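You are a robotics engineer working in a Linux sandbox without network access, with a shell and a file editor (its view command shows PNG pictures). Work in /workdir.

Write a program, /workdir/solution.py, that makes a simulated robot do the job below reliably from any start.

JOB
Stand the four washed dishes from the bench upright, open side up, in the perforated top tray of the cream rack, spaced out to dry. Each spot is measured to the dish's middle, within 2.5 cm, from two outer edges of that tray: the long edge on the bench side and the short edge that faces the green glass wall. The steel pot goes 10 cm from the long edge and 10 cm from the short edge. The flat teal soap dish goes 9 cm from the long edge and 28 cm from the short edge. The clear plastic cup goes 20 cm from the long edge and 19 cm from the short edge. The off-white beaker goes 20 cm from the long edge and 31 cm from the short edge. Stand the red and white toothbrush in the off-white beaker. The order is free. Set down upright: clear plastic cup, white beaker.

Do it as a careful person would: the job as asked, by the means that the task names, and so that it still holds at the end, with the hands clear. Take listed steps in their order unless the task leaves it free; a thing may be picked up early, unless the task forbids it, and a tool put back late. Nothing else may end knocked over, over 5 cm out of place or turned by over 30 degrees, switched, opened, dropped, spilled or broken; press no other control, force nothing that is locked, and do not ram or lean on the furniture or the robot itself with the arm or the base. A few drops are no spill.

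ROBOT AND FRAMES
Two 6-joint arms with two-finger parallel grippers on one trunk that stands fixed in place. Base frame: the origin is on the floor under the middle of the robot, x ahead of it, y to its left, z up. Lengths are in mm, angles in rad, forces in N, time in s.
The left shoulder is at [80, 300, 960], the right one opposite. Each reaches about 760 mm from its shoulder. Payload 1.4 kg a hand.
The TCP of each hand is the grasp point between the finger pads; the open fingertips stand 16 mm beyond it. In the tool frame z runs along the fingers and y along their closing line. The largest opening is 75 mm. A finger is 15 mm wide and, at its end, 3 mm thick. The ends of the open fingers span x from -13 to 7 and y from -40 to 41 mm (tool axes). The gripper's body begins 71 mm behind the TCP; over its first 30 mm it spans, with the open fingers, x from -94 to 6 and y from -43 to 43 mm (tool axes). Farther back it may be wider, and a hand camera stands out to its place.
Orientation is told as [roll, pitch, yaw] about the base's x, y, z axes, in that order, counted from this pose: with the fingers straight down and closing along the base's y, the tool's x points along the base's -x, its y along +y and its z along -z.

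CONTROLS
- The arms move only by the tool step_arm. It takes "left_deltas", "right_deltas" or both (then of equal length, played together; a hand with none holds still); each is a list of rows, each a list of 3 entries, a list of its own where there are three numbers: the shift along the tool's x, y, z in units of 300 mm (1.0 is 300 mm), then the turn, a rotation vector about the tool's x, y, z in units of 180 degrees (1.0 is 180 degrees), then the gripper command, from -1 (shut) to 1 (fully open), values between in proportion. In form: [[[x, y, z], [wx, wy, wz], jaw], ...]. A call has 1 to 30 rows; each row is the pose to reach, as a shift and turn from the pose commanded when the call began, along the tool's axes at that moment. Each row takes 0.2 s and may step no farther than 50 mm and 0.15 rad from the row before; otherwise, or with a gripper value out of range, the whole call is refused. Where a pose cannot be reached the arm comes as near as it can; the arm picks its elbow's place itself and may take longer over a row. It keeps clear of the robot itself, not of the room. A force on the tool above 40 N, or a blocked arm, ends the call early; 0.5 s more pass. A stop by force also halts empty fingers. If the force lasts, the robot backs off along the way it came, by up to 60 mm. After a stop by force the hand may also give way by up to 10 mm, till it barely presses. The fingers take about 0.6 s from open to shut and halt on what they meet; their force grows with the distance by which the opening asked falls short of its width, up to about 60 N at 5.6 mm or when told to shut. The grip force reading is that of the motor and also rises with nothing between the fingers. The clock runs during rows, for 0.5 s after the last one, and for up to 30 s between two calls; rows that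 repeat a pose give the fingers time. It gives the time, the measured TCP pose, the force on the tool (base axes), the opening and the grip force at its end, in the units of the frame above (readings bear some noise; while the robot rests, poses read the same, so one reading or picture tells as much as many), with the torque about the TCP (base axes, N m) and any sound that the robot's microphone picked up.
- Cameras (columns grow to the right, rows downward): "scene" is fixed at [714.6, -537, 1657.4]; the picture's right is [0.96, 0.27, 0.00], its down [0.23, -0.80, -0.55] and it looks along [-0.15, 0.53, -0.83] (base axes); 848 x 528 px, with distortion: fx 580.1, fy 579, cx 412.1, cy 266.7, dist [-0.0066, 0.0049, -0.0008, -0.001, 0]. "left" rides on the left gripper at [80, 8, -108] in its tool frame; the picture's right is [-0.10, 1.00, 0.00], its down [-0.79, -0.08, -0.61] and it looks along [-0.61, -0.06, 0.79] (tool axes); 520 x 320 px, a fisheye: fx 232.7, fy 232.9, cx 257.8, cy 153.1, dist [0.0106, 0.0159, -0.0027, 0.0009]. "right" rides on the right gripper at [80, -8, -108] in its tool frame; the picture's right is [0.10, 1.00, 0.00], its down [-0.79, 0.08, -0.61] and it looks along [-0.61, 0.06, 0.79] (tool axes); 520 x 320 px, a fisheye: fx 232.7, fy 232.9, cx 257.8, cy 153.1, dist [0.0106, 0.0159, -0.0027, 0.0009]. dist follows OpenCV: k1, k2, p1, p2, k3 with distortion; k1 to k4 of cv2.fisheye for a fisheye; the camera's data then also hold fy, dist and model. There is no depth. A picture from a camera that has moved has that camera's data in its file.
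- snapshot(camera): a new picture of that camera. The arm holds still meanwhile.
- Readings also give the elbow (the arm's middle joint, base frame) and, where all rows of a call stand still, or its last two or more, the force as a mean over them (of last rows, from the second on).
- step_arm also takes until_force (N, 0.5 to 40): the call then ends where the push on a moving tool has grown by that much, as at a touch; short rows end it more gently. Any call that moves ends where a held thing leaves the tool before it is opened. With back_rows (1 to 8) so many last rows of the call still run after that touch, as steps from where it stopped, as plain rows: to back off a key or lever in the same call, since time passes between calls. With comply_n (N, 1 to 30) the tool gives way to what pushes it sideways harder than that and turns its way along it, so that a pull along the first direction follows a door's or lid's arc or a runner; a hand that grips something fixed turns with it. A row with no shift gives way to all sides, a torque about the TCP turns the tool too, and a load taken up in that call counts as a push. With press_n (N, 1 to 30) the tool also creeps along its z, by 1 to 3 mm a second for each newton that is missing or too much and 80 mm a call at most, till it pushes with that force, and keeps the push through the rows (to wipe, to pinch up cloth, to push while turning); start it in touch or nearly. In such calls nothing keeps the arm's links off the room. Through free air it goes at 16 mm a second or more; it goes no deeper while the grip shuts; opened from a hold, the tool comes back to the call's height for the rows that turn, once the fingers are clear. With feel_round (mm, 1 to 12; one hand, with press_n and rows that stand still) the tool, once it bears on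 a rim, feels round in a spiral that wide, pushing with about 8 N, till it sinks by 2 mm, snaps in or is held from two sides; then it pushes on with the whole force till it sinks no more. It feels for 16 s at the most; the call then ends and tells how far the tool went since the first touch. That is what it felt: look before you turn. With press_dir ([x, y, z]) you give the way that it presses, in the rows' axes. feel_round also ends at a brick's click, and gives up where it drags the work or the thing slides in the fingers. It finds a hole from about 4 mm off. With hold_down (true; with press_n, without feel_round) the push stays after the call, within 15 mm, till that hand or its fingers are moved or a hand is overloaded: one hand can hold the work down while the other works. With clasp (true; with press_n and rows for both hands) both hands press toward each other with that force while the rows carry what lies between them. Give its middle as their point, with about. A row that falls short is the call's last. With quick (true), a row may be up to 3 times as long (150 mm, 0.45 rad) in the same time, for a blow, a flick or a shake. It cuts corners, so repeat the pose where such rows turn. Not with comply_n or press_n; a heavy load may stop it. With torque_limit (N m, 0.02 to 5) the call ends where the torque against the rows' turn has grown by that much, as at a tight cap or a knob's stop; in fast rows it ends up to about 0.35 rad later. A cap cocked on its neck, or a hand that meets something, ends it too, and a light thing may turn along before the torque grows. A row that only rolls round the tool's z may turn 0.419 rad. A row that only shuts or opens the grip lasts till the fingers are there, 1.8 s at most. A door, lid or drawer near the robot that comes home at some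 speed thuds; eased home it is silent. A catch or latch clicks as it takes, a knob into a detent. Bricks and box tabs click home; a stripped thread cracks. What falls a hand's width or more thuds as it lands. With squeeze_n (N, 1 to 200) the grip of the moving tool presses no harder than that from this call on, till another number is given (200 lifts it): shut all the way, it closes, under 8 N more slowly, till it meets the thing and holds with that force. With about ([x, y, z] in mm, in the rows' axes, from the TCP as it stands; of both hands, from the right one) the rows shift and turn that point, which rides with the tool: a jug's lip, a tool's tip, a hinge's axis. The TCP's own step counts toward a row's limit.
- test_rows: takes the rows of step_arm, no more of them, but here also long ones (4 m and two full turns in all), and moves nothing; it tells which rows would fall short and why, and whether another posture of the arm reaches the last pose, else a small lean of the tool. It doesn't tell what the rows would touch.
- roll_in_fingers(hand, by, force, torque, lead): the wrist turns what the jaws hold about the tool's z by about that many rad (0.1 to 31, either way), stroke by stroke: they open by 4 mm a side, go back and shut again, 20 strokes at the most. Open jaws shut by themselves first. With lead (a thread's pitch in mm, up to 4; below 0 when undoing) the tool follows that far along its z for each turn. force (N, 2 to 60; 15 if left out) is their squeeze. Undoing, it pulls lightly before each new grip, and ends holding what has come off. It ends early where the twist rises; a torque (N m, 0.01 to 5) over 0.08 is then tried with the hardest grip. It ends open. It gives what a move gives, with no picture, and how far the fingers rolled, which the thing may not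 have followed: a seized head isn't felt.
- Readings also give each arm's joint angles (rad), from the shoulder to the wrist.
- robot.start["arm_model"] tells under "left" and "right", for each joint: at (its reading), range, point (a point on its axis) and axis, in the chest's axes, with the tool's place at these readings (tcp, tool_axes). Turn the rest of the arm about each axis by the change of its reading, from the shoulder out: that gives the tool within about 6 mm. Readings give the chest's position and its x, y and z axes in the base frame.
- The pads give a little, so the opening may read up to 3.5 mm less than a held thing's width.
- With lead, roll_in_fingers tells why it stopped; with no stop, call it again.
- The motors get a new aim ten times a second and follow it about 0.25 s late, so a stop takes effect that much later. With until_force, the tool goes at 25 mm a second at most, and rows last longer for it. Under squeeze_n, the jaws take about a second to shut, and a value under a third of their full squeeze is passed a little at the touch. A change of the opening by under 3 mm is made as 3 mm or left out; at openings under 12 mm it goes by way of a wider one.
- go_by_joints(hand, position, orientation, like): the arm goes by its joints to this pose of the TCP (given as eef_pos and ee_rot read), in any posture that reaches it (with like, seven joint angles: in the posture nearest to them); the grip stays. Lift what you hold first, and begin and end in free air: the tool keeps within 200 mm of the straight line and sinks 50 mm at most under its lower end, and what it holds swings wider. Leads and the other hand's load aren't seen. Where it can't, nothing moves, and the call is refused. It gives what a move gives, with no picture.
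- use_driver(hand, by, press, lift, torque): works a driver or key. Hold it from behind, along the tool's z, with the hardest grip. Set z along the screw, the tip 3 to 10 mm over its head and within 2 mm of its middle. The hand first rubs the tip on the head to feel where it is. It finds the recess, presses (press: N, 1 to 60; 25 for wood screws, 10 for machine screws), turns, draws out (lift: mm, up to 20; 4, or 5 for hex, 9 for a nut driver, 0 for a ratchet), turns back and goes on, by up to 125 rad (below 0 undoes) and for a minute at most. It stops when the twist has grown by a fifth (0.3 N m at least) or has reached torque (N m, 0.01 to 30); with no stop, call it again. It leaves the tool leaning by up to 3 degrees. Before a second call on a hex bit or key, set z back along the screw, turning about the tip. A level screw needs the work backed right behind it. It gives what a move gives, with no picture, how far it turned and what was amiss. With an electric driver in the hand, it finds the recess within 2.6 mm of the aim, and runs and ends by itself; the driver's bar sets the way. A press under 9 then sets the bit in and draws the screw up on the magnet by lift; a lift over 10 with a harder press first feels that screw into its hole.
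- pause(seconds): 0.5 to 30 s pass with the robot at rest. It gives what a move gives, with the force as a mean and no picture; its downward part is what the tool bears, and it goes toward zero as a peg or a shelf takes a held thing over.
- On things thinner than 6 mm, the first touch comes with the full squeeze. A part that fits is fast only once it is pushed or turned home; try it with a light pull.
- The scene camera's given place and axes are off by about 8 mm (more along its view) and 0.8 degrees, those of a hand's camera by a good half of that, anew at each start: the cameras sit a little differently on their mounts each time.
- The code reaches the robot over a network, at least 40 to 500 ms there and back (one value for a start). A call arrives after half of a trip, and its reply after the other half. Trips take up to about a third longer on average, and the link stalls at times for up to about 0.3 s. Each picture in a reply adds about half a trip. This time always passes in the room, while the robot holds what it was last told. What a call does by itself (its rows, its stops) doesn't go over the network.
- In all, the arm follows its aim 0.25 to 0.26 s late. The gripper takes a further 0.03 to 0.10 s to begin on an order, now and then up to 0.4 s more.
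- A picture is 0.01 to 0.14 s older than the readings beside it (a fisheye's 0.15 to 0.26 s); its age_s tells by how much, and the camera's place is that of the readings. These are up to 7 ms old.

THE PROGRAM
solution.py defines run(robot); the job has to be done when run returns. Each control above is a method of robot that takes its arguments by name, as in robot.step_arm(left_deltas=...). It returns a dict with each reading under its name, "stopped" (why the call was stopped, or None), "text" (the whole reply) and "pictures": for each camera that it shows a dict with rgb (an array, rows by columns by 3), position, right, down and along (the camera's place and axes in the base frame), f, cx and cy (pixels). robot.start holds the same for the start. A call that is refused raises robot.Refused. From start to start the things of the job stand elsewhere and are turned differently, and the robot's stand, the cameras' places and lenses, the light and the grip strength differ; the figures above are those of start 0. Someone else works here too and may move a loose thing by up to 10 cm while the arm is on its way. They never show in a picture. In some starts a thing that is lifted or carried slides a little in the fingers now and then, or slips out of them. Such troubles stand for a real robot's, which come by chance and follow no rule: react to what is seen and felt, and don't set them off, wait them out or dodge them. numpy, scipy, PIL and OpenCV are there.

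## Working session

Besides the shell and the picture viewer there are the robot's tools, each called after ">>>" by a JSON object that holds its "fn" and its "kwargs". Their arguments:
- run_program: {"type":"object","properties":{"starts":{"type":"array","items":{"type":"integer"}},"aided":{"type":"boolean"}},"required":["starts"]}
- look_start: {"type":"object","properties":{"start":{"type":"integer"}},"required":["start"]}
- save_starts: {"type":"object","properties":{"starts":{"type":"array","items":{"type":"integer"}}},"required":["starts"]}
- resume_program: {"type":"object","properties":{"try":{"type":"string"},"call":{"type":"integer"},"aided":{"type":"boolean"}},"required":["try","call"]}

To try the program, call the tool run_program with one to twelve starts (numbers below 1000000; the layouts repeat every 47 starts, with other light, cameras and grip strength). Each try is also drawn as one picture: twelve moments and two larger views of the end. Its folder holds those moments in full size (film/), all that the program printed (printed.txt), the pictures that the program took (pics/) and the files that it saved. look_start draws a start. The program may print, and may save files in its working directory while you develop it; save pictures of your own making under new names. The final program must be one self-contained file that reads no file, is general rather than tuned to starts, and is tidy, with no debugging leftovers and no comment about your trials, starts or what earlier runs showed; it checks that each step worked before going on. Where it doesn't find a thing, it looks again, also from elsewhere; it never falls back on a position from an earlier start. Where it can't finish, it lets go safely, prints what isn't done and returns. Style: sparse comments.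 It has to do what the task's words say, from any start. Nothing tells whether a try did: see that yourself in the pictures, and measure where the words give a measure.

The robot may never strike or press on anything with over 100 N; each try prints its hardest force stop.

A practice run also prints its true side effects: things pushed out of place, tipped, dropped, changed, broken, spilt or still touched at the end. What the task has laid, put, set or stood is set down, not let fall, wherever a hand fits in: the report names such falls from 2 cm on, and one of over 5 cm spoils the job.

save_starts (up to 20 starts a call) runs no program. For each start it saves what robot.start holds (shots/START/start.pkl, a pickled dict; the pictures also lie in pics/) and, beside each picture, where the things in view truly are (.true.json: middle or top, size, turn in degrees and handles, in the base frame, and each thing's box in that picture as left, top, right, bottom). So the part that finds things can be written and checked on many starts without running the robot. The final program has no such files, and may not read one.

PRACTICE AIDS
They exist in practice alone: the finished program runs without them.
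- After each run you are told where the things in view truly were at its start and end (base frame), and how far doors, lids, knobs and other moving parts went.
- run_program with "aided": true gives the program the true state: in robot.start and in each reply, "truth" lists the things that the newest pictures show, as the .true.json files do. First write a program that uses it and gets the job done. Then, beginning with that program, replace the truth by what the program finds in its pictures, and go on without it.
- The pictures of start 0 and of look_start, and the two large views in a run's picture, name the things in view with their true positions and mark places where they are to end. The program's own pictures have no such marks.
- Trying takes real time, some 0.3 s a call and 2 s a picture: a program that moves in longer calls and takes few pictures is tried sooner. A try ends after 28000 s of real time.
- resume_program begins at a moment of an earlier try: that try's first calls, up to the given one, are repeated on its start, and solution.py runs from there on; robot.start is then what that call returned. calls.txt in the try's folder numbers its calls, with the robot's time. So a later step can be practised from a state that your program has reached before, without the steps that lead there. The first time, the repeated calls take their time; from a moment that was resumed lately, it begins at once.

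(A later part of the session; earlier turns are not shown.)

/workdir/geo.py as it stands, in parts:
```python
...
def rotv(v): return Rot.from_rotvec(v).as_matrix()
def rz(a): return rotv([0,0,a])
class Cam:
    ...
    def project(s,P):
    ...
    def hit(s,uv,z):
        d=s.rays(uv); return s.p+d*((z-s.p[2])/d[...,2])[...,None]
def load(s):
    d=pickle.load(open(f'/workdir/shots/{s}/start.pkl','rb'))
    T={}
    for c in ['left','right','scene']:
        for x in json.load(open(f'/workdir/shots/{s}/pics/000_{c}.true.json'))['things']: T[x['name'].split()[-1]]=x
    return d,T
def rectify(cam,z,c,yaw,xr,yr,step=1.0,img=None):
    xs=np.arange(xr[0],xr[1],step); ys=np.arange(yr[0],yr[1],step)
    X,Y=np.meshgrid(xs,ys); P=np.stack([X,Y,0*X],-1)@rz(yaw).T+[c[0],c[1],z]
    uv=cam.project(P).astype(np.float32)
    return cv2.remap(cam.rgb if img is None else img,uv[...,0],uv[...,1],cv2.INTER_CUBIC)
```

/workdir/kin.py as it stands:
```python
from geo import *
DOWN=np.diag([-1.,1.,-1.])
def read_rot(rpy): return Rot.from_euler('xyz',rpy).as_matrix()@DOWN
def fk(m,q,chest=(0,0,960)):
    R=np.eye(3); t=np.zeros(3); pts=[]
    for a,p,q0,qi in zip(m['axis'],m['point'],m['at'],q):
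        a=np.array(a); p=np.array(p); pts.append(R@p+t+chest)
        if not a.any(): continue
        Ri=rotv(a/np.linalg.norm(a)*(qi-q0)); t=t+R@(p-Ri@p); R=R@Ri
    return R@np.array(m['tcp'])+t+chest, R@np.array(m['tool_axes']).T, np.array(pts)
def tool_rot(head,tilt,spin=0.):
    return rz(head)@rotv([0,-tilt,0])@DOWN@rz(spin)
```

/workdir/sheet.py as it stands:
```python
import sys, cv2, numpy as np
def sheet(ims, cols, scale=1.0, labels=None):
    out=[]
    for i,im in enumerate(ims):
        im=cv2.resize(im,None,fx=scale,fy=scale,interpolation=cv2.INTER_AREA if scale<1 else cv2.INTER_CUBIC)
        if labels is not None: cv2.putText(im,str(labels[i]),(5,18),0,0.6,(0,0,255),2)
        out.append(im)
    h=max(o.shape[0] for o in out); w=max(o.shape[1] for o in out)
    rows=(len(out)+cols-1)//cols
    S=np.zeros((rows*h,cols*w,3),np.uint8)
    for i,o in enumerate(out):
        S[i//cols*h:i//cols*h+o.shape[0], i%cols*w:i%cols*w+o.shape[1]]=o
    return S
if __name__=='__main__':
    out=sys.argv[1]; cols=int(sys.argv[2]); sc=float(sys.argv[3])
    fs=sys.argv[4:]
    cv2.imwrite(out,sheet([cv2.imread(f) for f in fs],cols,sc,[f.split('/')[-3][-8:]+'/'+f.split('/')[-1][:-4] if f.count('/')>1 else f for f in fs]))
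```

View /workdir/v/a.png

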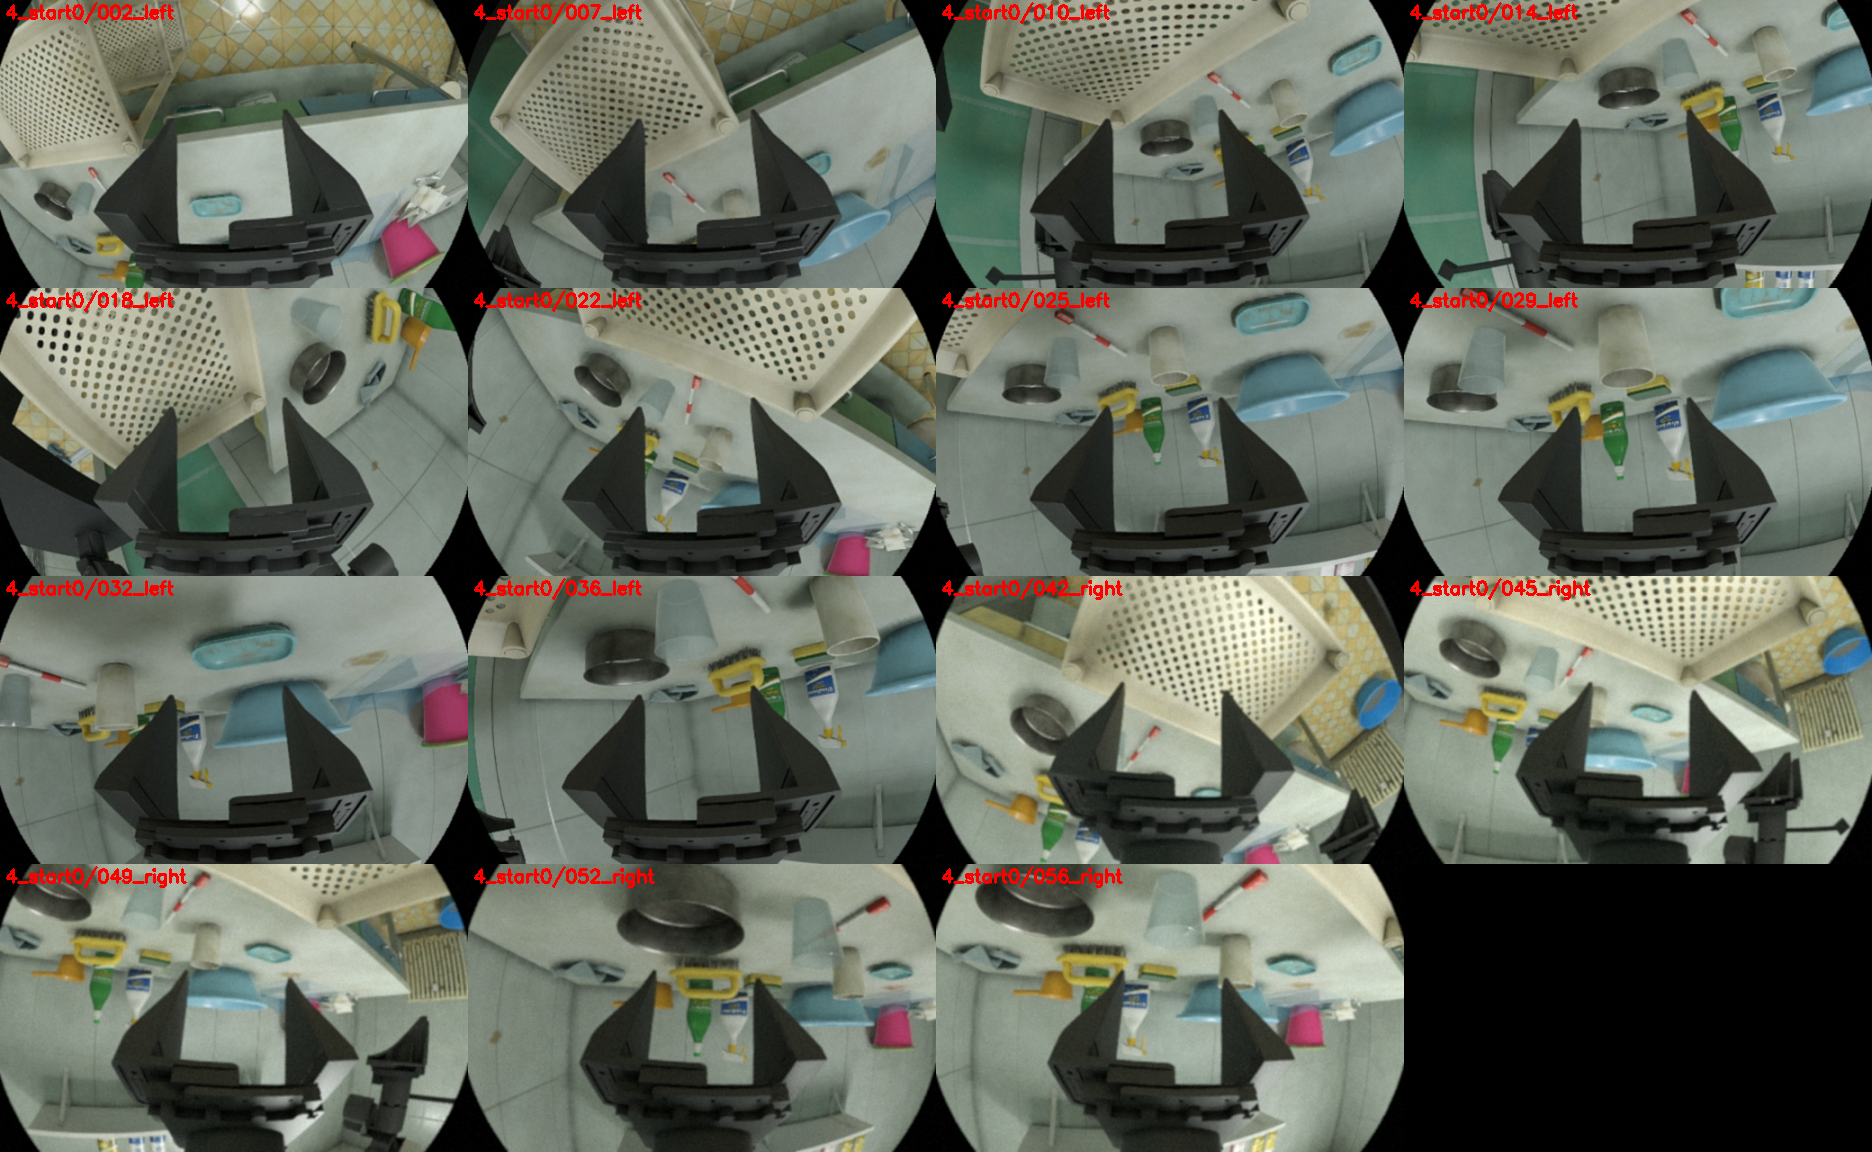

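```bash
cd /workdir; cat > lat.py <<'E'
from kin import *
from scipy.optimize import least_squares
from scipy import ndimage as ndi
import copy
PITCH=10.7
IJ=np.array([(i,j) for i in range(-9,10) for j in range(-14,15) if (i+j)%2==0])
def moved(cam,x):
    c=copy.copy(cam); c.p=cam.p+x[:3]; c.R=rotv(x[3:6])@cam.R; return c
def hole_points(cam,c,yaw,xr=(-140,140),yr=(-190,190)):
    g=np.log(cam.rgb[...,1:].astype(np.float32).mean(-1)+20)
    im=rectify(cam,820,c,yaw,xr,yr,1.0,g)
    r=cv2.GaussianBlur(im,(0,0),5)-cv2.GaussianBlur(im,(0,0),2.3)
    a=cv2.GaussianBlur(im,(0,0),2.5)
    xx=cv2.Sobel(a,-1,2,0)/4; yy=cv2.Sobel(a,-1,0,2)/4; xy=cv2.Sobel(a,-1,1,1)/4
    lo=(xx+yy)/2-np.sqrt((xx-yy)**2/4+xy**2); hi=(xx+yy)-lo
    pk=(r==ndi.maximum_filter(r,9))&(r>0.02)&(lo>0.3*hi)
    pk[:2]=pk[-2:]=False; pk[:,:2]=pk[:,-2:]=False
    v,u=np.nonzero(pk)
    du=(r[v,u-1]-r[v,u+1])/(2*(r[v,u-1]+r[v,u+1]-2*r[v,u])); dv=(r[v-1,u]-r[v+1,u])/(2*(r[v-1,u]+r[v+1,u]-2*r[v,u]))
    P=np.stack([u+du+xr[0],v+dv+yr[0],0*u],-1)@rz(yaw).T+[c[0],c[1],820]
    uv=cam.project(P); h,w=g.shape
    ok=(uv[:,0]>3)&(uv[:,0]<w-3)&(uv[:,1]>3)&(uv[:,1]<h-3)
    return uv[ok]
def fit_lattice(cam,c,yaw,pitch=PITCH):
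    uv=hole_points(cam,c,yaw)
    if len(uv)<25: return None
    c3=np.array([c[0],c[1],820]); Rz=rz(yaw)
    def plane(x): return ((moved(cam,x).hit(uv,820)-c3)@Rz)[:,:2]
    def off(Q):
        a=np.stack([Q[:,0]+Q[:,1],Q[:,0]-Q[:,1]],-1)/(2*pitch); r=np.round(a)
        ij=np.stack([r[:,0]+r[:,1],r[:,0]-r[:,1]],-1); return Q-ij*pitch,ij
    Q=plane(np.zeros(6)); D=np.linalg.norm(Q[:,None]-Q,axis=-1)
    good=((D>12)&(D<18.5)).sum(1)>=4
    dens=(D[:,good]<45).sum(1)*good-np.linalg.norm(Q-((cam.p-c3)@Rz)[:2],axis=1)*.03
    seed=dens.argmax(); x=np.zeros(6); x[:3]=-Rz@np.r_[off(Q)[0][seed],0]
    sig=np.array([10,10,10,.06,.06,.06])
    for rad in [25,35,50,70,100,150,400,400]:
        e,ij=off(plane(x)); m=(D[seed]<rad)&(np.linalg.norm(e,axis=1)<(4 if rad<60 else 2.5))
        if m.sum()<4: return None
        P=np.c_[ij[m]*pitch,0*ij[m,0]]@Rz.T+c3
        x=least_squares(lambda x:np.r_[(moved(cam,x).project(P)-uv[m]).ravel()/.5,x/sig*.3],x,loss='soft_l1').x
    e,ij=off(plane(x)); m=np.linalg.norm(e,axis=1)<2
    best=max(((a,b) for a in range(-3,4) for b in range(-3,4) if (a+b)%2==0),key=lambda s:((abs(ij[m,0]+s[0])<=9)&(abs(ij[m,1]+s[1])<=14)).sum()-np.linalg.norm(x[:3]+Rz@np.r_[np.array(s)*pitch,0])*.15)
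    x[:3]+=Rz@np.r_[np.array(best)*pitch,0]
    return x,m.sum(),np.sqrt((e[m]**2).sum(1).mean())
E
python3 -c "
from lat import *
np.set_printoptions(precision=1,suppress=True,linewidth=200)
X=[]
for s in range(47):
    d,T=load(s); cam=Cam(d['pictures']['scene']); c=T['tray']['top']; yaw=np.radians(T['tray']['yaw']+90)
    x,n,e=fit_lattice(cam,c,yaw); c2=moved(cam,x); c3=np.array(c)
    X.append(np.r_[x[:3],np.degrees(x[3:]),n,e,np.linalg.norm(c2.p-c3)/np.linalg.norm(cam.p-c3)*100-100])
X=np.array(X); print(np.median(X,0),X.std(0)); print(np.sort(X[:,-1]).round(2))
log=pickle.load(open('runs/004_start0/log.pkl','rb'))
for tag,r,kw in log:
    if tag!='snap': continue
    for h,p in r['pictures'].items():
        if h=='scene': continue
        cam=Cam(p); o=fit_lattice(cam,[390,-50],0)
        st=kw['st']; tcp=np.array(st[h+'_eef_pos'])
        if o is None: continue
        x,n,e=o
        print(h,tcp,np.degrees(st[h+'_joint angles']).round(),'cam',x[:3],np.degrees(x[3:]),n,round(e,2),'tcp',x[:3]+rotv(x[3:])@(tcp-cam.p)+cam.p-tcp, read_rot(st[h+'_ee_rot']).T@(cam.p-tcp))
"
```

```text
[  7.7   3.2  17.7  -0.3  -0.2  -0.1 266.    0.7   1.8] [ 6.6 11.4  7.9  0.5  0.4  0.4 16.   0.2  0.9]
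[-0.6 -0.1  0.5  0.7  0.8  0.8  1.   1.   1.   1.   1.1  1.3  1.3  1.4  1.4  1.4  1.5  1.5  1.6  1.6  1.7  1.7  1.7  1.8  1.8  1.8  1.9  1.9  1.9  2.   2.1  2.2  2.2  2.3  2.4  2.5  2.5  2.5  2.7
  2.7  2.9  2.9  3.2  3.3  3.3  3.4  3.8]
left [396.7 298.4 998.3] [ 0. 25.  0. 69. 85. 90.  0.] cam [ 0.4 10.1  3.7] [ 2.6 -0.3 -1.9] 248 0.46 tcp [ 0.8 12.3  3.9] [  78.7    6.2 -108.3]
left [397.6 127.1 989.1] [27. 35.  0. 56. 88. 90.  4.] cam [1.1 4.2 2.3] [ 2.8 -1.7 -1.5] 254 0.62 tcp [3.3 7.5 2.7] [  78.6    7.1 -107.9]
left [399.8   0.  980.6] [41. 22.  0. 81. 47. 91.  1.] cam [-0.5 -0.4  2.3] [ 3.1 -2.5  0. ] 174 0.68 tcp [1.9 2.6 1.7] [  78.1    7.4 -107.1]
left [450.3 -49.6 978.1] [42. 25.  0. 83. 27. 92.  1.] cam [1.  0.2 0.8] [ 2.7 -2.4  0.7] 60 0.81 tcp [2.9 2.3 0.7] [  78.4    7.  -107. ]
left [419.9 -49.6 980. ] [ 50.  31.   0.  70.  49.  95. -51.] cam [-0.1 -6.4  9.6] [ 2.9 -2.5 -0.2] 188 0.54 tcp [ 3.  -2.4  5. ] [  77.9    9.2 -107.2]
left [419.9  -0.4 980. ] [34. 22.  0. 83. 45. 87. 55.] cam [-4.6 -0.3 -7.7] [ 3.1 -2.5 -0.3] 111 0.53 tcp [-1.6  2.8 -3. ] [  79.1    6.  -107.2]
right [ 398.  -117.1  983.9] [28. 37.  0. 55. 87. 90.  3.] cam [-7.4 -3.6 16. ] [-0.4 -1.7 -1.4] 234 0.52 tcp [-3.3 -6.1 17.9] [  80.1   -6.9 -106.7]
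right [400.3 -49.6 979.7] [37. 15.  0. 90. 45. 94.  6.] cam [-12.7  -7.2  10.7] [ 0.3 -1.4 -1.4] 126 0.52 tcp [-9.8 -9.4 13.7] [  80.6   -7.8 -107. ]
right [480.1 -50.  979.4] [31. 17.  0. 94. 24. 91.  1.] cam [-15.2 -10.2   4.3] [ 1.5 -1.6 -1.2] 21 0.71 tcp [-13.2 -12.2   9.3] [  80.9   -7.6 -107.2]
```

```bash
cd /workdir; sed -i 's/^PITCH=10.7/PITCH=10.5/' lat.py; cat > ik.py <<'E'
import numpy as np
from scipy.spatial.transform import Rotation as Rot
DOWN=np.diag([-1.,1.,-1.])
def rotv(v): return Rot.from_rotvec(v).as_matrix()
def rz(a): return rotv([0,0,a])
def ry(a): return rotv([0,a,0])
def rx(a): return rotv([a,0,0])
def read_rot(rpy): return Rot.from_euler('xyz',rpy).as_matrix()@DOWN
def tool_rot(head,tilt,spin=0.): return rz(head)@ry(-tilt)@DOWN@rz(spin)
REF=np.array([[0,0,1.],[0,1,0],[-1,0,0]])
L1,L2,BEND=264.,np.hypot(245,60),np.arctan2(60,245)
def ik(side,p,R):
    w=p-166.3*R[...,2]-44*R[...,0]-[60,300*side,960]
    az=np.arctan2(w[...,1],w[...,0]); c,s=np.cos(az),np.sin(az)
    A=R@REF.T
    fw=c[...,None]*A[...,0,:]+s[...,None]*A[...,1,:]; sd=c[...,None]*A[...,1,:]-s[...,None]*A[...,0,:]
    psi=np.arcsin(np.clip(sd[...,0],-1,1)); phi=np.arctan2(-A[...,2,0],fw[...,0]); rho=np.arctan2(-sd[...,2],sd[...,1])
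    r=np.hypot(w[...,0],w[...,1])-20-74*np.cos(phi); z=w[...,2]+74*np.sin(phi); d=np.hypot(r,z)
    e=np.arccos(np.clip((d*d-L1*L1-L2*L2)/(2*L1*L2),-1,1))
    q2=np.arctan2(r,z)-np.arctan2(L2*np.sin(e),L1+L2*np.cos(e)); q4=e+BEND
    return np.stack([az,q2,q4,phi-q2-q4+np.pi/2,psi,rho],-1),d
def fk6(side,q):
    az,q2,q4,q5,psi,rho=q; a=q2+q4-np.pi/2; phi=a+q5
    w=np.array([20,0,0])+ry(q2)@[0,0,264]+ry(a)@[245,0,60]+ry(phi)@[74,0,0]
    R=rz(az)@ry(phi)@rz(psi)@rx(rho)@REF
    return rz(az)@w+[60,300*side,960]+166.3*R[:,2]+44*R[:,0],R
def q_of(side,j): return np.array([-side*j[0],j[1],j[3],j[4],side*(j[5]-np.pi/2),-side*j[6]])
def ok(q,d): return (d<508)&(abs(q[...,1])<1.5)&(q[...,2]<2.95)&(abs(q[...,3])<1.47)&(abs(q[...,4])<1.45)&(abs(q[...,5])<2.0)
E
python3 -c "
from ik import *
import pickle
np.set_printoptions(precision=3,suppress=True)
log=pickle.load(open('runs/004_start0/log.pkl','rb'))
for tag,r,kw in log[::7]:
    if tag!='move': continue
    h=kw['h']; s=1 if h=='left' else -1
    p=np.array(r[h+'_eef_pos']);R=read_rot(r[h+'_ee_rot']); q=q_of(s,r[h+'_joint angles'])
    print(h,ik(s,p,R)[0]-q, fk6(s,q)[0]-p)
"
cat ik.py > solution.py; cat >> solution.py <<'E'
import pickle
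def run(robot):
    log=[]; st=dict(robot.start); rng=np.random.default_rng(1)
    tr=[t for t in st['truth'] if 'tray' in t['name']][0]; c=np.array(tr['top'])
    cmd={h:(np.array(st[h+'_eef_pos']),read_rot(st[h+'_ee_rot'])) for h in ['left','right']}
    def go(h,q1):
        s=1 if h=='left' else -1; p0,R0=cmd[h]; q0,_=ik(s,p0,R0)
        n=int(np.abs((q1-q0)*[1.6,1.8,1.6,1,1,1]).sum()/.13)+2
        P=[fk6(s,q0+(q1-q0)*k/n) for k in range(1,n+1)]
        if min(p[2] for p,R in P[1:])<min(915,p0[2]-5): return False
        for i in range(0,n,30):
            p0,R0=cmd[h]
            rows=[[list(R0.T@(p-p0)/300),list(Rot.from_matrix(R0.T@R).as_rotvec()/np.pi),1] for p,R in P[i:i+30]]
            r=robot.step_arm(**{h+'_deltas':rows}); st.update(r); cmd[h]=P[i:i+30][-1]
            if r['stopped']: print(r['stopped'])
        log.append(('move',r,dict(h=h,q0=q0,q1=q1)))
        return True
    def snap(c):
        r=robot.snapshot(camera=c); log.append(('snap',r,dict(st={k:v for k,v in st.items() if k!='pictures'})))
    for h,s in [('left',1),('right',-1)]:
        go(h,ik(s,np.array([397,300*s,990]),tool_rot(0,.3))[0])
    for h,s in [('left',1),('right',-1)]:
        n=0
        while n<26:
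            p=np.array([rng.uniform(300,680),rng.uniform(-150,300)*s,rng.uniform(940,1080)])
            az=np.arctan2(p[1]-300*s,p[0]-60)
            R=tool_rot(az+rng.uniform(-.6,.6),rng.uniform(0,1.),rng.uniform(-1.9,1.9)); q,d=ik(s,p,R)
            if not ok(q,d*1.02) or abs(q[3])>1.35 or abs(q[5])>1.85: continue
            cam=p+R@[80,8*s,-108]; v=c-cam; v/=np.linalg.norm(v)
            if cam[2]<950 or (R.T@v)@[-.2,0,.98]<.8 or v[2]>-.55: continue
            if not go(h,q): continue
            snap(h); n+=1
            if n%9==0: snap('scene')
        go(h,ik(s,np.array([330,400*s,1020]),tool_rot(.3*s,.4))[0])
    pickle.dump(log,open('log.pkl','wb'))
E
```

```text
left [-0.    -0.002 -0.     0.    -0.    -0.   ] [ 0.103  0.108 -0.545]
left [-0.001  0.001 -0.002  0.002  0.001 -0.001] [ 0.104  0.381 -0.026]
left [ 0.001 -0.002  0.004 -0.003 -0.001  0.001] [-0.338 -0.482 -0.38 ]
left [-0.     0.    -0.001  0.002  0.001 -0.001] [ 0.118 -0.095 -0.171]
right [0.    0.001 0.001 0.001 0.    0.   ] [0.387 0.016 0.625]
right [-0.    -0.     0.    -0.    -0.    -0.001] [-0.027  0.177 -0.06 ]
```

>>> {"fn": "run_program", "kwargs": {"starts": [6,12], "aided": true}}

```text
start 6: the program ran to its end; ended at 394 s after 136 calls; force stops 0; side effects: none; picture: runs/005_start6/film.png
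truly, at the start (base frame, mm): steel pot middle [728.0, -260.0, 826.0], turned -90.0 degrees; top rack tray top [440.0, -50.0, 820.0], turned -90.0 degrees; soap dish middle [653.0, 245.0, 808.0], turned -90.0 degrees; clear dosing cup middle [697.0, -110.0, 835.0], turned -90.0 degrees; white beaker middle [718.0, 38.0, 843.0], turned 62.0 degrees; old toothbrush middle [715.0, -47.0, 805.0], turned -90.0 degrees
truly, at the end (base frame, mm): steel pot middle [728.0, -260.0, 826.0], turned -90.0 degrees; top rack tray top [440.0, -50.0, 820.0], turned -90.0 degrees; soap dish middle [653.0, 245.0, 808.0], turned -90.0 degrees; clear dosing cup middle [697.0, -110.0, 835.0], turned -90.0 degrees; white beaker middle [718.0, 38.0, 843.0], turned 62.0 degrees; old toothbrush middle [715.0, -47.0, 805.0], turned -90.0 degrees; frosted sliding door middle [111.0, -777.0, 1021.0], slid to 650.0 (shut 0.0, open 650.0)
truly, parts that move: green bench drawer slides from 0 (shut) to 330 (open) mm: 0 at the start, 0 to 0 on the way, 0 at the end; frosted sliding door slides from 0 (shut) to 650 (open) mm: 650 at the start, 650 to 650 on the way, 650 at the end

start 12: the program ran to its end; ended at 370 s after 132 calls; force stops 0; side effects: none; picture: runs/005_start12/film.png
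truly, at the start (base frame, mm): steel pot middle [678.0, -160.0, 826.0], turned -90.0 degrees; top rack tray top [390.0, 50.0, 820.0], turned -90.0 degrees; soap dish middle [580.0, 228.0, 808.0], turned -90.0 degrees; clear dosing cup middle [647.0, -10.0, 835.0], turned -90.0 degrees; white beaker middle [711.0, 150.0, 843.0], turned 19.0 degrees; old toothbrush middle [665.0, 53.0, 805.0], turned -90.0 degrees; green bench drawer middle [754.0, 300.0, 669.0], slid to 0.0 (shut 0.0, open 330.0); yellow bench drawer middle [754.0, -247.0, 669.0], slid to 0.0 (shut 0.0, open 330.0)
truly, at the end (base frame, mm): steel pot middle [678.0, -160.0, 826.0], turned -90.0 degrees; top rack tray top [390.0, 50.0, 820.0], turned -90.0 degrees; soap dish middle [580.0, 228.0, 808.0], turned -90.0 degrees; clear dosing cup middle [647.0, -10.0, 835.0], turned -90.0 degrees; white beaker middle [711.0, 150.0, 843.0], turned 19.0 degrees; old toothbrush middle [665.0, 53.0, 805.0], turned -90.0 degrees
truly, parts that move: green bench drawer slides from 0 (shut) to 330 (open) mm: 0 at the start, 0 to 0 on the way, 0 at the end; yellow bench drawer slides from 0 (shut) to 330 (open) mm: 0 at the start, 0 to 0 on the way, 0 at the end
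```

```bash
cd /workdir; cat > an1.py <<'E'
from lat import *
from ik import *
np.set_printoptions(precision=1,suppress=True,linewidth=200)
out={}
for s in [6,12]:
    d,T=load(s); c=T['tray']['top']
    log=pickle.load(open(f'runs/005_start{s}/log.pkl','rb'))
    for tag,r,kw in log:
        if tag=='move': mv=kw; continue
        for h,p in r['pictures'].items():
            if h=='scene': continue
            cam=Cam(p); o=fit_lattice(cam,c,0); st=kw['st']; tcp=np.array(st[h+'_eef_pos']); side=1 if h=='left' else -1
            if o is None or o[1]<60: continue
            x,n,e=o; q=q_of(side,st[h+'_joint angles']); A=rz(q[0])
            R=read_rot(st[h+'_ee_rot'])
            out.setdefault((s,h),[]).append(dict(q=q,x=x,n=n,cam=(cam.p,cam.R),tcp=tcp,R=R,dq=mv['q1']-mv['q0'],qc=mv['q1'],pic=p,c=c))
            if s==6: print(h[0],np.degrees(q).round(),'trk',np.degrees(q-mv['q1']),np.sign(mv['q1']-mv['q0']).astype(int),'rot',np.degrees(A.T@x[3:]),n,'tcp',A.T@(x[:3]+rotv(x[3:])@(tcp-cam.p)+cam.p-tcp))
pickle.dump(out,open('an1.pkl','wb'))
E
python3 an1.py
```

```text
l [-37. -17. 123.  43. -18. 103.] trk [ 0.3  0.2  0.  -0.1  0.2 -0.3] [-1 -1  1 -1 -1  1] rot [ 1.5 -1.1  1.4] 177 tcp [0.3 3.2 4.4]
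l [-32. -12. 118.  38.  11. -28.] trk [-0.1  0.5 -0.4 -0.1  0.3  0.2] [ 1 -1  1 -1 -1 -1] rot [ 1.9 -0.9  1.3] 256 tcp [-4.7 -5.3  2.4]
l [-53.  34.  59.  69.  -3.  27.] trk [ 0.3 -0.8  0.8 -0.5  0.  -0.4] [-1  1 -1  1 -1  1] rot [ 2.4 -1.3  1.2] 166 tcp [-1.4  0.4  0.2]
l [-52.  17.  92.  53.  12.  71.] trk [-0.2  0.6 -0.2  0.3 -0.2 -0.5] [ 1 -1  1 -1  1  1] rot [ 2.1 -1.4  0.6] 234 tcp [ 0.  -3.4  5.8]
l [-20.  28.  67.  63.  -3. 105.] trk [-0.1 -0.6  0.2  0.2  0.3 -0.2] [ 1  1 -1  1 -1  1] rot [ 1.3 -1.3  0.8] 228 tcp [-1.3 -0.5  3.7]
l [-51.   8.  97.  30.  -5.  27.] trk [ 0.2 -0.4  0.3 -0.2 -0.2 -0.4] [-1  1 -1  1  1  1] rot [ 1.7 -1.1  1.8] 72 tcp [-3.  -1.6  0.5]
l [-31.   8. 103.  54.   2. -88.] trk [-0.2  0.4 -0.2 -0.4 -0.2  0.2] [ 1 -1  1  1  1 -1] rot [ 2.2 -0.6  0.4] 152 tcp [-1.3 -7.4  2.3]
l [-62.  16.  95.  43.   4.  91.] trk [ 0.2 -0.5  0.4  0.2 -0.2 -0.3] [-1  1 -1 -1  1  1] rot [ 1.6 -1.4  1.1] 109 tcp [10.7 19.2  4.7]
l [-41.  21.  86.  58.   1. -53.] trk [-0.3 -0.3  0.   0.   0.4  0.4] [ 1  1 -1  1 -1 -1] rot [ 2.6 -0.8  0.5] 263 tcp [-2.  -6.6 -0.1]
l [-32.  16.  80.  61.   1.  14.] trk [-0.1  0.4  0.5 -0.3 -0.1 -0.5] [ 1 -1 -1  1  1  1] rot [ 2.3 -1.4  1.1] 259 tcp [-4.9 -3.5  1.5]
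l [-34.  16.  73.  76.  -3.  81.] trk [ 0.   0.2  0.9 -0.6  0.4 -0.7] [-1 -1 -1  1 -1  1] rot [ 2.1 -1.7  1. ] 264 tcp [-1.8  0.7  3.8]
l [-48.  28.  65.  61.   1.   7.] trk [ 0.3 -0.6  0.3  0.5 -0.3  0.3] [-1  1 -1 -1  1 -1] rot [ 2.5 -1.1  1.2] 168 tcp [-3.2 -3.3  0.5]
l [ -31.   -3.  112.   42.    1. -103.] trk [-0.2  0.3  0.1 -0.2 -0.   0.4] [ 1 -1  1 -1  1 -1] rot [ 1.7 -0.6  0.9] 126 tcp [-1.7 -7.   2.8]
l [-45.  15.  83.  60.   5.  25.] trk [ 0.2 -0.5  0.4 -0.1 -0.3 -0.3] [-1  1 -1  1  1  1] rot [ 2.3 -1.5  1.2] 253 tcp [-3.  -1.8  2. ]
l [-31.  14.  88.  64.   1. -88.] trk [-0.1  0.3 -0.  -0.3  0.1  0.4] [ 1 -1  1  1 -1 -1] rot [ 2.4 -0.6  0.5] 150 tcp [-1.6 -7.8  1.6]
l [-26.  27.  58.  64. -18. -72.] trk [-0.3 -0.3 -0.1  0.2  0.3 -0.1] [ 1  1 -1 -1 -1  1] rot [ 3.  -0.9  1.4] 193 tcp [ -6.  -12.8  -1.1]
l [-37.   1. 117.  30.  -2. -77.] trk [ 0.1  0.6 -0.5  0.6 -0.5  0.2] [-1 -1  1 -1  1 -1] rot [ 1.8 -0.4  1.4] 240 tcp [-1.3 -4.9  1.5]
l [-63.  22.  80.  57.   3.  75.] trk [ 0.2 -0.7  0.7 -0.5 -0.1 -0.3] [-1  1 -1  1  1  1] rot [ 2.  -1.   0.9] 81 tcp [1.4 0.  4.7]
l [ -45.   10.   98.   52.    5. -102.] trk [-0.  -0.7  0.7 -0.3  0.4 -0.4] [-1  1 -1  1 -1  1] rot [ 2.1 -0.6  1.1] 234 tcp [ 0.7 -6.6  2.1]
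l [-37.  22.  71.  49.  -8.  19.] trk [-0.3 -0.7  0.7  0.1  0.4 -0.5] [ 1  1 -1 -1 -1  1] rot [ 2.2 -1.2  1.7] 112 tcp [-4.7 -5.5  0.2]
l [-41.   5.  95.  46.  -3.   4.] trk [-0.2  0.5 -0.5  0.3  0.1  0.1] [-1 -1  1 -1  1 -1] rot [ 2.1 -1.2  1.6] 234 tcp [-3.9 -2.1  0.1]
l [-52.  36.  52.  58.  -3.  92.] trk [ 0.1 -1.   1.1 -0.7 -0.1 -0.4] [-1  1 -1  1  1  1] rot [ 1.1 -0.9  1.2] 215 tcp [1.  1.5 4.4]
l [-37.  -4. 108.  43.   2.  66.] trk [-0.4  0.3 -0.2  0.1 -0.3  0.4] [ 1 -1  1 -1  1 -1] rot [ 1.5 -1.6  1. ] 274 tcp [-2.4 -1.3  3.8]
r [ 25.  -6. 135.   7.   7. 101.] trk [-0.2  0.7 -0.8  1.  -0.2 -0.2] [ 1 -1  1 -1  1  1] rot [-1.9  1.8  0.6] 188 tcp [  2.9  -8.7 -17. ]
r [ 12.  -0. 117.  25.  16. -84.] trk [-0.  -0.4  0.6 -0.5 -0.1  0.4] [-1  1 -1  1  1 -1] rot [-0.8  1.1  1.3] 218 tcp [ 6.6 11.5 -7.8]
r [ 34.  -0. 108.  38.   5.  24.] trk [-0.   0.2  0.4 -0.5  0.2 -0.2] [ 1 -1 -1  1 -1  1] rot [-1.7  1.5  0.8] 245 tcp [ 8.3 -8.9 -8.4]
r [-0. 23. 61. 75. 15. 16.] trk [ 0.2 -0.6  0.8 -0.5 -0.4  0.2] [-1  1 -1  1  1 -1] rot [-1.4  0.4  1.1] 75 tcp [ 4.7  0.1 -7. ]
r [ 42.   4. 122.  10. -24. 103.] trk [ 0.2  0.7 -0.4  0.6  0.2 -0.2] [-1 -1  1 -1 -1  1] rot [-1.7  2.6  0.9] 157 tcp [ -1.3 -10.9 -14.4]
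r [41. 16. 68. 76. 11. 50.] trk [-0.4 -0.4  0.6 -0.6 -0.1  0.2] [ 1  1 -1  1  1 -1] rot [-1.8  1.2  1. ] 248 tcp [  2.9 -10.4 -11.9]
r [ 33.  16.  98.  27.  26. -36.] trk [ 0.   0.5 -0.3  0.4 -0.3  0.5] [-1 -1  1 -1  1 -1] rot [-1.3  0.8  0.9] 73 tcp [ -1.9 -13.9  -6.8]
r [ 17.   1. 103.  70.  -3.  92.] trk [ 0.3  0.4 -0.  -0.1  0.4 -0. ] [-1 -1  1  1 -1  1] rot [-1.1  1.8  1.6] 126 tcp [-4.1 -7.1 -8.7]
r [ 25. -13. 114.  45.  21.  57.] trk [-0.1  0.3 -0.1  0.2 -0.6  0.6] [ 1 -1  1 -1  1 -1] rot [-1.9  1.2  0.5] 235 tcp [  7.   -6.8 -13.1]
r [ 39.   3. 106.  52. -11. -74.] trk [-0.2 -0.6  0.5 -0.3  0.6  0.4] [ 1  1 -1  1 -1 -1] rot [-0.8  1.6  1.4] 233 tcp [ 6.9  2.8 -9.4]
r [ 14.   4. 111.  21.  25. -66.] trk [ 0.  -0.4 -0.1  0.2 -0.2 -0.5] [-1  1  1 -1  1  1] rot [-0.9  1.   1. ] 243 tcp [ 8.3  9.7 -5.7]
r [ 19.  23.  79.  56.   9. -97.] trk [-0.3 -0.7  0.7 -0.5  0.6  0.3] [ 1  1 -1  1 -1 -1] rot [-0.6  1.6  1.2] 242 tcp [ 4.3  8.8 -9.1]
r [ 39.  -1. 107.  64.   5. -66.] trk [-0.2  0.4 -0.2 -0.2  0.2 -0.2] [ 1 -1  1  1 -1  1] rot [-0.9  0.9  1.5] 200 tcp [ 5.8  3.8 -8.2]
r [ 29.   2. 100.  33.  15. -60.] trk [-0.2  0.5  0.3 -0.2 -0.4  0.4] [ 1 -1 -1  1  1 -1] rot [-1.3  1.3  0.7] 156 tcp [ 9.5  4.9 -6.9]
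r [ 30.  17.  76.  74.   0. -40.] trk [-0.1 -0.5  0.2 -0.   0.4 -0.2] [ 1  1 -1  1 -1  1] rot [-0.8  1.2  1.4] 255 tcp [ 8.2  1.3 -6.8]
r [ 31.  -1. 118.  20.  -1. -46.] trk [-0.   0.6 -0.5  0.6 -0.   0.1] [ 1 -1  1 -1 -1 -1] rot [-1.2  1.3  1.1] 206 tcp [11.3  1.6 -6.2]
r [ 11.   0. 105.  59.   8. -79.] trk [ 0.5 -0.3  0.4 -0.3 -0.6  0.7] [-1  1 -1  1  1 -1] rot [-0.6  1.   1.5] 248 tcp [ 4.6  9.8 -7. ]
r [ 31.  -1. 130.   2. -11. 103.] trk [-0.2  0.5 -0.1  0.4  0.4 -0.3] [ 1 -1  1 -1 -1  1] rot [-1.7  2.4  0.5] 152 tcp [  1.8 -10.6 -15.7]
r [ 38.   1. 105.  39.  14. -40.] trk [-0.2 -0.3  0.3 -0.3 -0.4  0.3] [ 1  1 -1  1  1 -1] rot [-1.3  0.9  0.8] 114 tcp [ 9.1  0.1 -6.7]
r [ 23.  10. 100.  32.   3.  59.] trk [ 0.1 -0.5  0.6  0.1  0.5 -0.5] [-1  1 -1 -1 -1  1] rot [-1.8  1.7  0.9] 122 tcp [  5.2  -7.3 -10.9]
r [ 56. -10. 117.  28. -32.  59.] trk [-0.2  0.5 -0.5  0.6  0.5  0.6] [ 1 -1  1 -1 -1 -1] rot [-1.5  2.7  0.5] 158 tcp [  0.8 -16.1  -7.2]
r [10. 23. 81. 48. 12. 80.] trk [ 0.3 -0.8  0.7 -0.5 -0.6 -0.1] [-1  1 -1  1  1  1] rot [-2.   1.6  1.1] 104 tcp [  1.9  -3.5 -13. ]
r [33.  5. 98. 66. -3. 13.] trk [-0.5  0.8 -0.3 -0.4  0.7  0.2] [ 1 -1  1  1 -1 -1] rot [-1.1  1.3  1.3] 228 tcp [ 7.1 -7.9 -7.5]
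```

```bash
cd /workdir; cat > an2.py <<'E'
from lat import *
from ik import *
np.set_printoptions(precision=1,suppress=True,linewidth=200)
out=pickle.load(open('an1.pkl','rb'))
def grav(q):
    # unit gravity torques from point masses
    def U(q):
        az,q2,q4,q5,psi,rho=q; a=q2+q4-np.pi/2; phi=a+q5
        e=ry(q2)@[0,0,264]; j=e+ry(a)@[245,0,60]; p,R=fk6(1,q); g=p-110*R[:,2]-40*R[:,0]
        return (1.2*e[2]+.9*j[2]+1.*g[2])*9.81e-3
    return -np.array([(U(q+1e-4*np.eye(6)[i])-U(q))/1e-4 for i in range(6)])
for key,D in out.items():
    side=1 if key[1]=='left' else -1
    for d in D: d['g']=grav(d['q'])
    for mode in ['off','off+grav','off+grav+back','off+gain']:
        def res(v):
            o=[]
            for d in D:
                dq=v[:6].copy()
                if 'grav' in mode: dq+=v[12:18]*d['g']
                if 'back' in mode: dq+=v[18:24]*np.sign(d['dq'])
                if 'gain' in mode: dq+=v[12:18]*(d['q']-[0,.2,1.6,.8,0,0])
                p0,R0=fk6(side,d['q']); p1,R1=fk6(side,d['q']+dq)
                cp,cR=d['cam']; lp=R0.T@(cp-p0); lR=R0.T@cR
                mp=p1+R1@(lp+v[6:9]); mR=R1@rotv(v[9:12])@lR
                o.append(np.r_[cp+d['x'][:3]-mp, np.degrees(Rot.from_matrix(rotv(d['x'][3:])@cR@mR.T).as_rotvec())*3])
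            return np.array(o)
        sig=np.r_[[.05]*6,[5]*3,[.007]*3,[.02]*12]
        r=least_squares(lambda v:np.r_[res(v).ravel(),v/sig],np.zeros(24),loss='soft_l1',x_scale=sig)
        v=r.x; e=res(v)
        print(key,mode,'mad',np.median(abs(e),0)*1.48/[1,1,1,3,3,3],'dq',np.degrees(v[:6]),'cam',v[6:9],np.degrees(v[9:12]),'g',np.degrees(v[12:18]).round(2).tolist(),np.degrees(v[18:]).round(2).tolist() if 'back' in mode else '')
E
python3 an2.py
```

```text
(6, 'left') off mad [2.8 1.1 1.4 0.2 0.2 0.2] dq [-1.5 -0.7  0.8 -1.   2.7 -1.4] cam [ 4.4 -0.4 -1.2] [-0.5 -0.2 -0. ] g [0.0, 0.0, 0.0, 0.0, 0.0, 0.0] 
(6, 'left') off+grav mad [2.2 1.1 1.  0.2 0.2 0.2] dq [-1.6 -2.   0.3 -0.6  2.7 -1.5] cam [ 4.6 -0.1  2.4] [-0.6 -0.1 -0. ] g [0.0, 0.14, 0.04, 0.5, 2.28, 0.31] 
(6, 'left') off+grav+back mad [1.4 1.2 1.  0.1 0.2 0.1] dq [-1.6 -1.8  0.8 -0.6  2.7 -1.5] cam [4.3 0.1 2. ] [-0.6 -0.2 -0. ] g [0.0, 0.11, -0.05, 0.48, 2.13, 0.06] [-0.18, 0.06, -0.02, -0.08, -0.01, -0.06]
(6, 'left') off+gain mad [1.5 1.  1.1 0.2 0.1 0.2] dq [-2.  -1.1  0.5 -0.2  2.7 -1.5] cam [ 4.4 -0.1  2.7] [-0.5 -0.2 -0. ] g [-0.63, 0.72, -0.32, -0.81, -1.79, -0.07] 
(6, 'right') off mad [1.  1.3 1.5 0.1 0.1 0.2] dq [ 0.1  1.  -1.   1.7 -0.6 -1.6] cam [-7.3 -2.6  9.4] [ 0.2 -0.4  0. ] g [0.0, 0.0, 0.0, 0.0, 0.0, 0.0] 
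(6, 'right') off+grav mad [0.7 1.6 0.8 0.1 0.2 0.2] dq [ 0.1  1.4 -3.9  1.8 -0.6 -1.6] cam [-7.4 -2.7 10.2] [ 0.2 -0.4  0. ] g [0.0, -0.07, 0.55, 0.06, 0.29, 0.2] 
(6, 'right') off+grav+back mad [0.7 1.2 0.5 0.2 0.2 0.2] dq [ 0.1  1.3 -4.   1.7 -0.6 -1.6] cam [-7.4 -2.6 10.2] [ 0.2 -0.4  0. ] g [-0.0, -0.04, 0.55, 0.23, 0.16, 0.2] [-0.18, -0.03, 0.07, 0.1, -0.07, -0.01]
(6, 'right') off+gain mad [0.9 1.3 1.  0.1 0.2 0.2] dq [ 0.7  1.2 -1.1  1.6 -0.6 -1.5] cam [-6.9 -2.2  8.4] [ 0.1 -0.4  0. ] g [-1.27, -0.55, 0.29, 0.05, -0.56, -0.06] 
(12, 'left') off mad [1.5 1.4 1.4 0.1 0.1 0.3] dq [ 0.3  0.   0.4  0.1 -0.9 -0.8] cam [-5.3  0.5  1.4] [ 0.2  0.1 -0. ] g [0.0, 0.0, 0.0, 0.0, 0.0, 0.0] 
(12, 'left') off+grav mad [1.2 1.4 1.3 0.2 0.1 0.3] dq [ 0.3 -0.3 -0.8  0.1 -0.9 -0.7] cam [-5.2  0.5  2.1] [ 0.2  0.2 -0. ] g [-0.0, 0.04, 0.22, 0.17, 1.59, 0.19] 
(12, 'left') off+grav+back mad [1.  0.9 1.  0.2 0.2 0.2] dq [ 0.3 -0.6 -1.1  0.3 -0.9 -0.8] cam [-5.3  0.7  3.2] [ 0.2  0.2 -0. ] g [0.0, 0.06, 0.28, 0.29, 0.69, 0.16] [-0.2, -0.05, 0.02, 0.02, -0.08, -0.01]
(12, 'left') off+gain mad [1.5 1.5 1.3 0.2 0.1 0.3] dq [ 0.2  0.   0.4  0.2 -0.9 -0.7] cam [-5.4  0.6  1.8] [ 0.2  0.1 -0. ] g [-0.28, 0.13, 0.06, 0.09, -0.96, -0.03] 
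(12, 'right') off mad [1.1 1.  1.2 0.3 0.2 0.3] dq [ 1.2 -0.1  0.5 -0.7 -2.1 -0.7] cam [ 4.2  1.8 -5.1] [ 0.1  0.2 -0. ] g [0.0, 0.0, 0.0, 0.0, 0.0, 0.0] 
(12, 'right') off+grav mad [0.9 1.  0.5 0.2 0.2 0.3] dq [ 1.2 -1.   1.3 -0.7 -2.1 -0.7] cam [ 4.2  1.7 -4.1] [ 0.   0.2 -0. ] g [0.0, 0.11, -0.16, 0.37, 0.5, 0.26] 
(12, 'right') off+grav+back mad [1.  0.8 0.5 0.2 0.2 0.2] dq [ 1.2 -1.1  1.1 -0.6 -2.1 -0.7] cam [ 3.8  1.8 -3.9] [-0.   0.2 -0. ] g [-0.0, 0.12, -0.13, 0.29, 0.27, 0.02] [-0.12, -0.05, -0.02, -0.01, -0.09, -0.06]
(12, 'right') off+gain mad [0.9 1.  0.5 0.2 0.2 0.3] dq [ 1.3 -0.3  0.4 -0.4 -2.1 -0.7] cam [ 4.3  1.7 -4. ] [ 0.   0.2 -0. ] g [-0.1, 0.69, -0.15, -0.34, -0.34, -0.13] 
```

```bash
cd /workdir
cat ik.py > solution.py; cat >> solution.py <<'E'
import pickle
def run(robot):
    log=[]; st=dict(robot.start)
    cmd={h:(np.array(st[h+'_eef_pos']),read_rot(st[h+'_ee_rot'])) for h in ['left','right']}
    def go(h,q1,jaw=1):
        s=1 if h=='left' else -1; p0,R0=cmd[h]; q0,_=ik(s,p0,R0)
        n=int(np.abs((q1-q0)*[1.6,1.8,1.6,1,1,1]).sum()/.13)+3
        P=[fk6(s,q0+(q1-q0)*k/n) for k in range(1,n+1)]
        for i in range(0,n,30):
            p0,R0=cmd[h]
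            rows=[[list(R0.T@(p-p0)/300),list(Rot.from_matrix(R0.T@R).as_rotvec()/np.pi),jaw] for p,R in P[i:i+30]]
            r=robot.step_arm(**{h+'_deltas':rows}); st.update(r); cmd[h]=P[i:i+30][-1]
            if r['stopped']: print(r['stopped'])
        print(jaw,r[h+'_finger_gap'],r[h+'_finger_force'])
    def snap(c):
        r=robot.snapshot(camera=c); log.append(('snap',r,dict(st={k:v for k,v in st.items() if k!='pictures'})))
    h='right'
    go(h,ik(-1,np.array([397,-300,990]),tool_rot(0,.3))[0])
    for rho in [27,-63]:
        for jaw in [1,-.3,-1]:
            go(h,ik(-1,np.array([780,-300,1200]),rx(np.radians(rho))@REF)[0],jaw); snap('scene')
            if rho==27: snap(h)
    pickle.dump(log,open('log.pkl','wb'))
E
```

```text
(no output)
```

>>> {"fn": "run_program", "kwargs": {"starts": [0], "aided": true}}

```text
start 0: the program ran to its end; ended at 27 s after 17 calls; force stops 0; side effects: none; picture: runs/006_start0/film.png
truly, at the start (base frame, mm): steel pot middle [678.0, -260.0, 826.0], turned -90.0 degrees; top rack tray top [390.0, -50.0, 820.0], turned -90.0 degrees; soap dish middle [748.0, 224.0, 808.0], turned -90.0 degrees; clear dosing cup middle [647.0, -110.0, 835.0], turned -90.0 degrees; white beaker middle [737.0, 40.0, 843.0], turned 60.0 degrees; old toothbrush middle [665.0, -47.0, 805.0], turned -90.0 degrees; yellow bench drawer middle [754.0, -347.0, 669.0], slid to 0.0 (shut 0.0, open 330.0); green bench drawer middle [754.0, 200.0, 669.0], slid to 0.0 (shut 0.0, open 330.0)
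truly, at the end (base frame, mm): steel pot middle [678.0, -260.0, 826.0], turned -90.0 degrees; top rack tray top [390.0, -50.0, 820.0], turned -90.0 degrees; soap dish middle [748.0, 224.0, 808.0], turned -90.0 degrees; clear dosing cup middle [647.0, -110.0, 835.0], turned -90.0 degrees; white beaker middle [737.0, 40.0, 843.0], turned 60.0 degrees; old toothbrush middle [665.0, -47.0, 805.0], turned -90.0 degrees; green spout cap middle [1100.0, -180.0, 1031.0], turned -100.0 degrees; scrubbing brush middle [909.0, -197.0, 842.0], turned -75.0 degrees; green bench drawer middle [754.0, 200.0, 669.0], slid to 0.0 (shut 0.0, open 330.0)
truly, parts that move: yellow bench drawer slides from 0 (shut) to 330 (open) mm: 0 at the start, 0 to 0 on the way, 0 at the end; green bench drawer slides from 0 (shut) to 330 (open) mm: 0 at the start, 0 to 0 on the way, 0 at the end
1 74.9 0.1
1 74.9 0.1
-0.3 26.2 0.0
-1 0.0 45.4
1 74.9 0.1
-0.3 25.9 0.0
-1 0.0 46.2
```

```bash
cd /workdir; cat > an3.py <<'E'
from geo import *
from ik import *
from sheet import sheet
log=pickle.load(open('runs/006_start0/log.pkl','rb'))
ims=[];hs=[]
def ortho(cam,p,R,ax,lvl,S=2.4):
    us=np.arange(-200,30,1/S); vs=np.arange(-110,110,1/S); U,V=np.meshgrid(us,vs)
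    L=np.zeros(U.shape+(3,)); L[...,2]=U; L[...,ax]=V; L[...,1-ax]=lvl
    uv=cam.project(L@R.T+p).astype(np.float32)
    im=cv2.remap((255*(cam.rgb/255.)**.55).astype(np.uint8),uv[...,0],uv[...,1],cv2.INTER_CUBIC)[...,::-1].copy()
    for u in range(-200,30,20):
        for v in range(-100,110,20): cv2.circle(im,(int((u+200)*S),int((v+110)*S)),2 if (u or v) else 4,(0,0,255) if u and v else (255,0,0),-1)
    return im
k=0
for tag,r,kw in log:
    st=kw['st']; p=np.array(st['right_eef_pos']); R=read_rot(st['right_ee_rot'])
    if 'scene' in r['pictures']:
        cam=Cam(r['pictures']['scene']); ims.append(ortho(cam,p,R,1 if k<3 else 0,0)); k+=1
    else: hs.append((255*(r['pictures']['right']['rgb'][...,::-1]/255.)**.6).astype(np.uint8))
cv2.imwrite('v/a.png',sheet(ims,3)); cv2.imwrite('v/b.png',sheet(hs,3,1.2))
E
python3 an3.py
```

```text
(no output)
```

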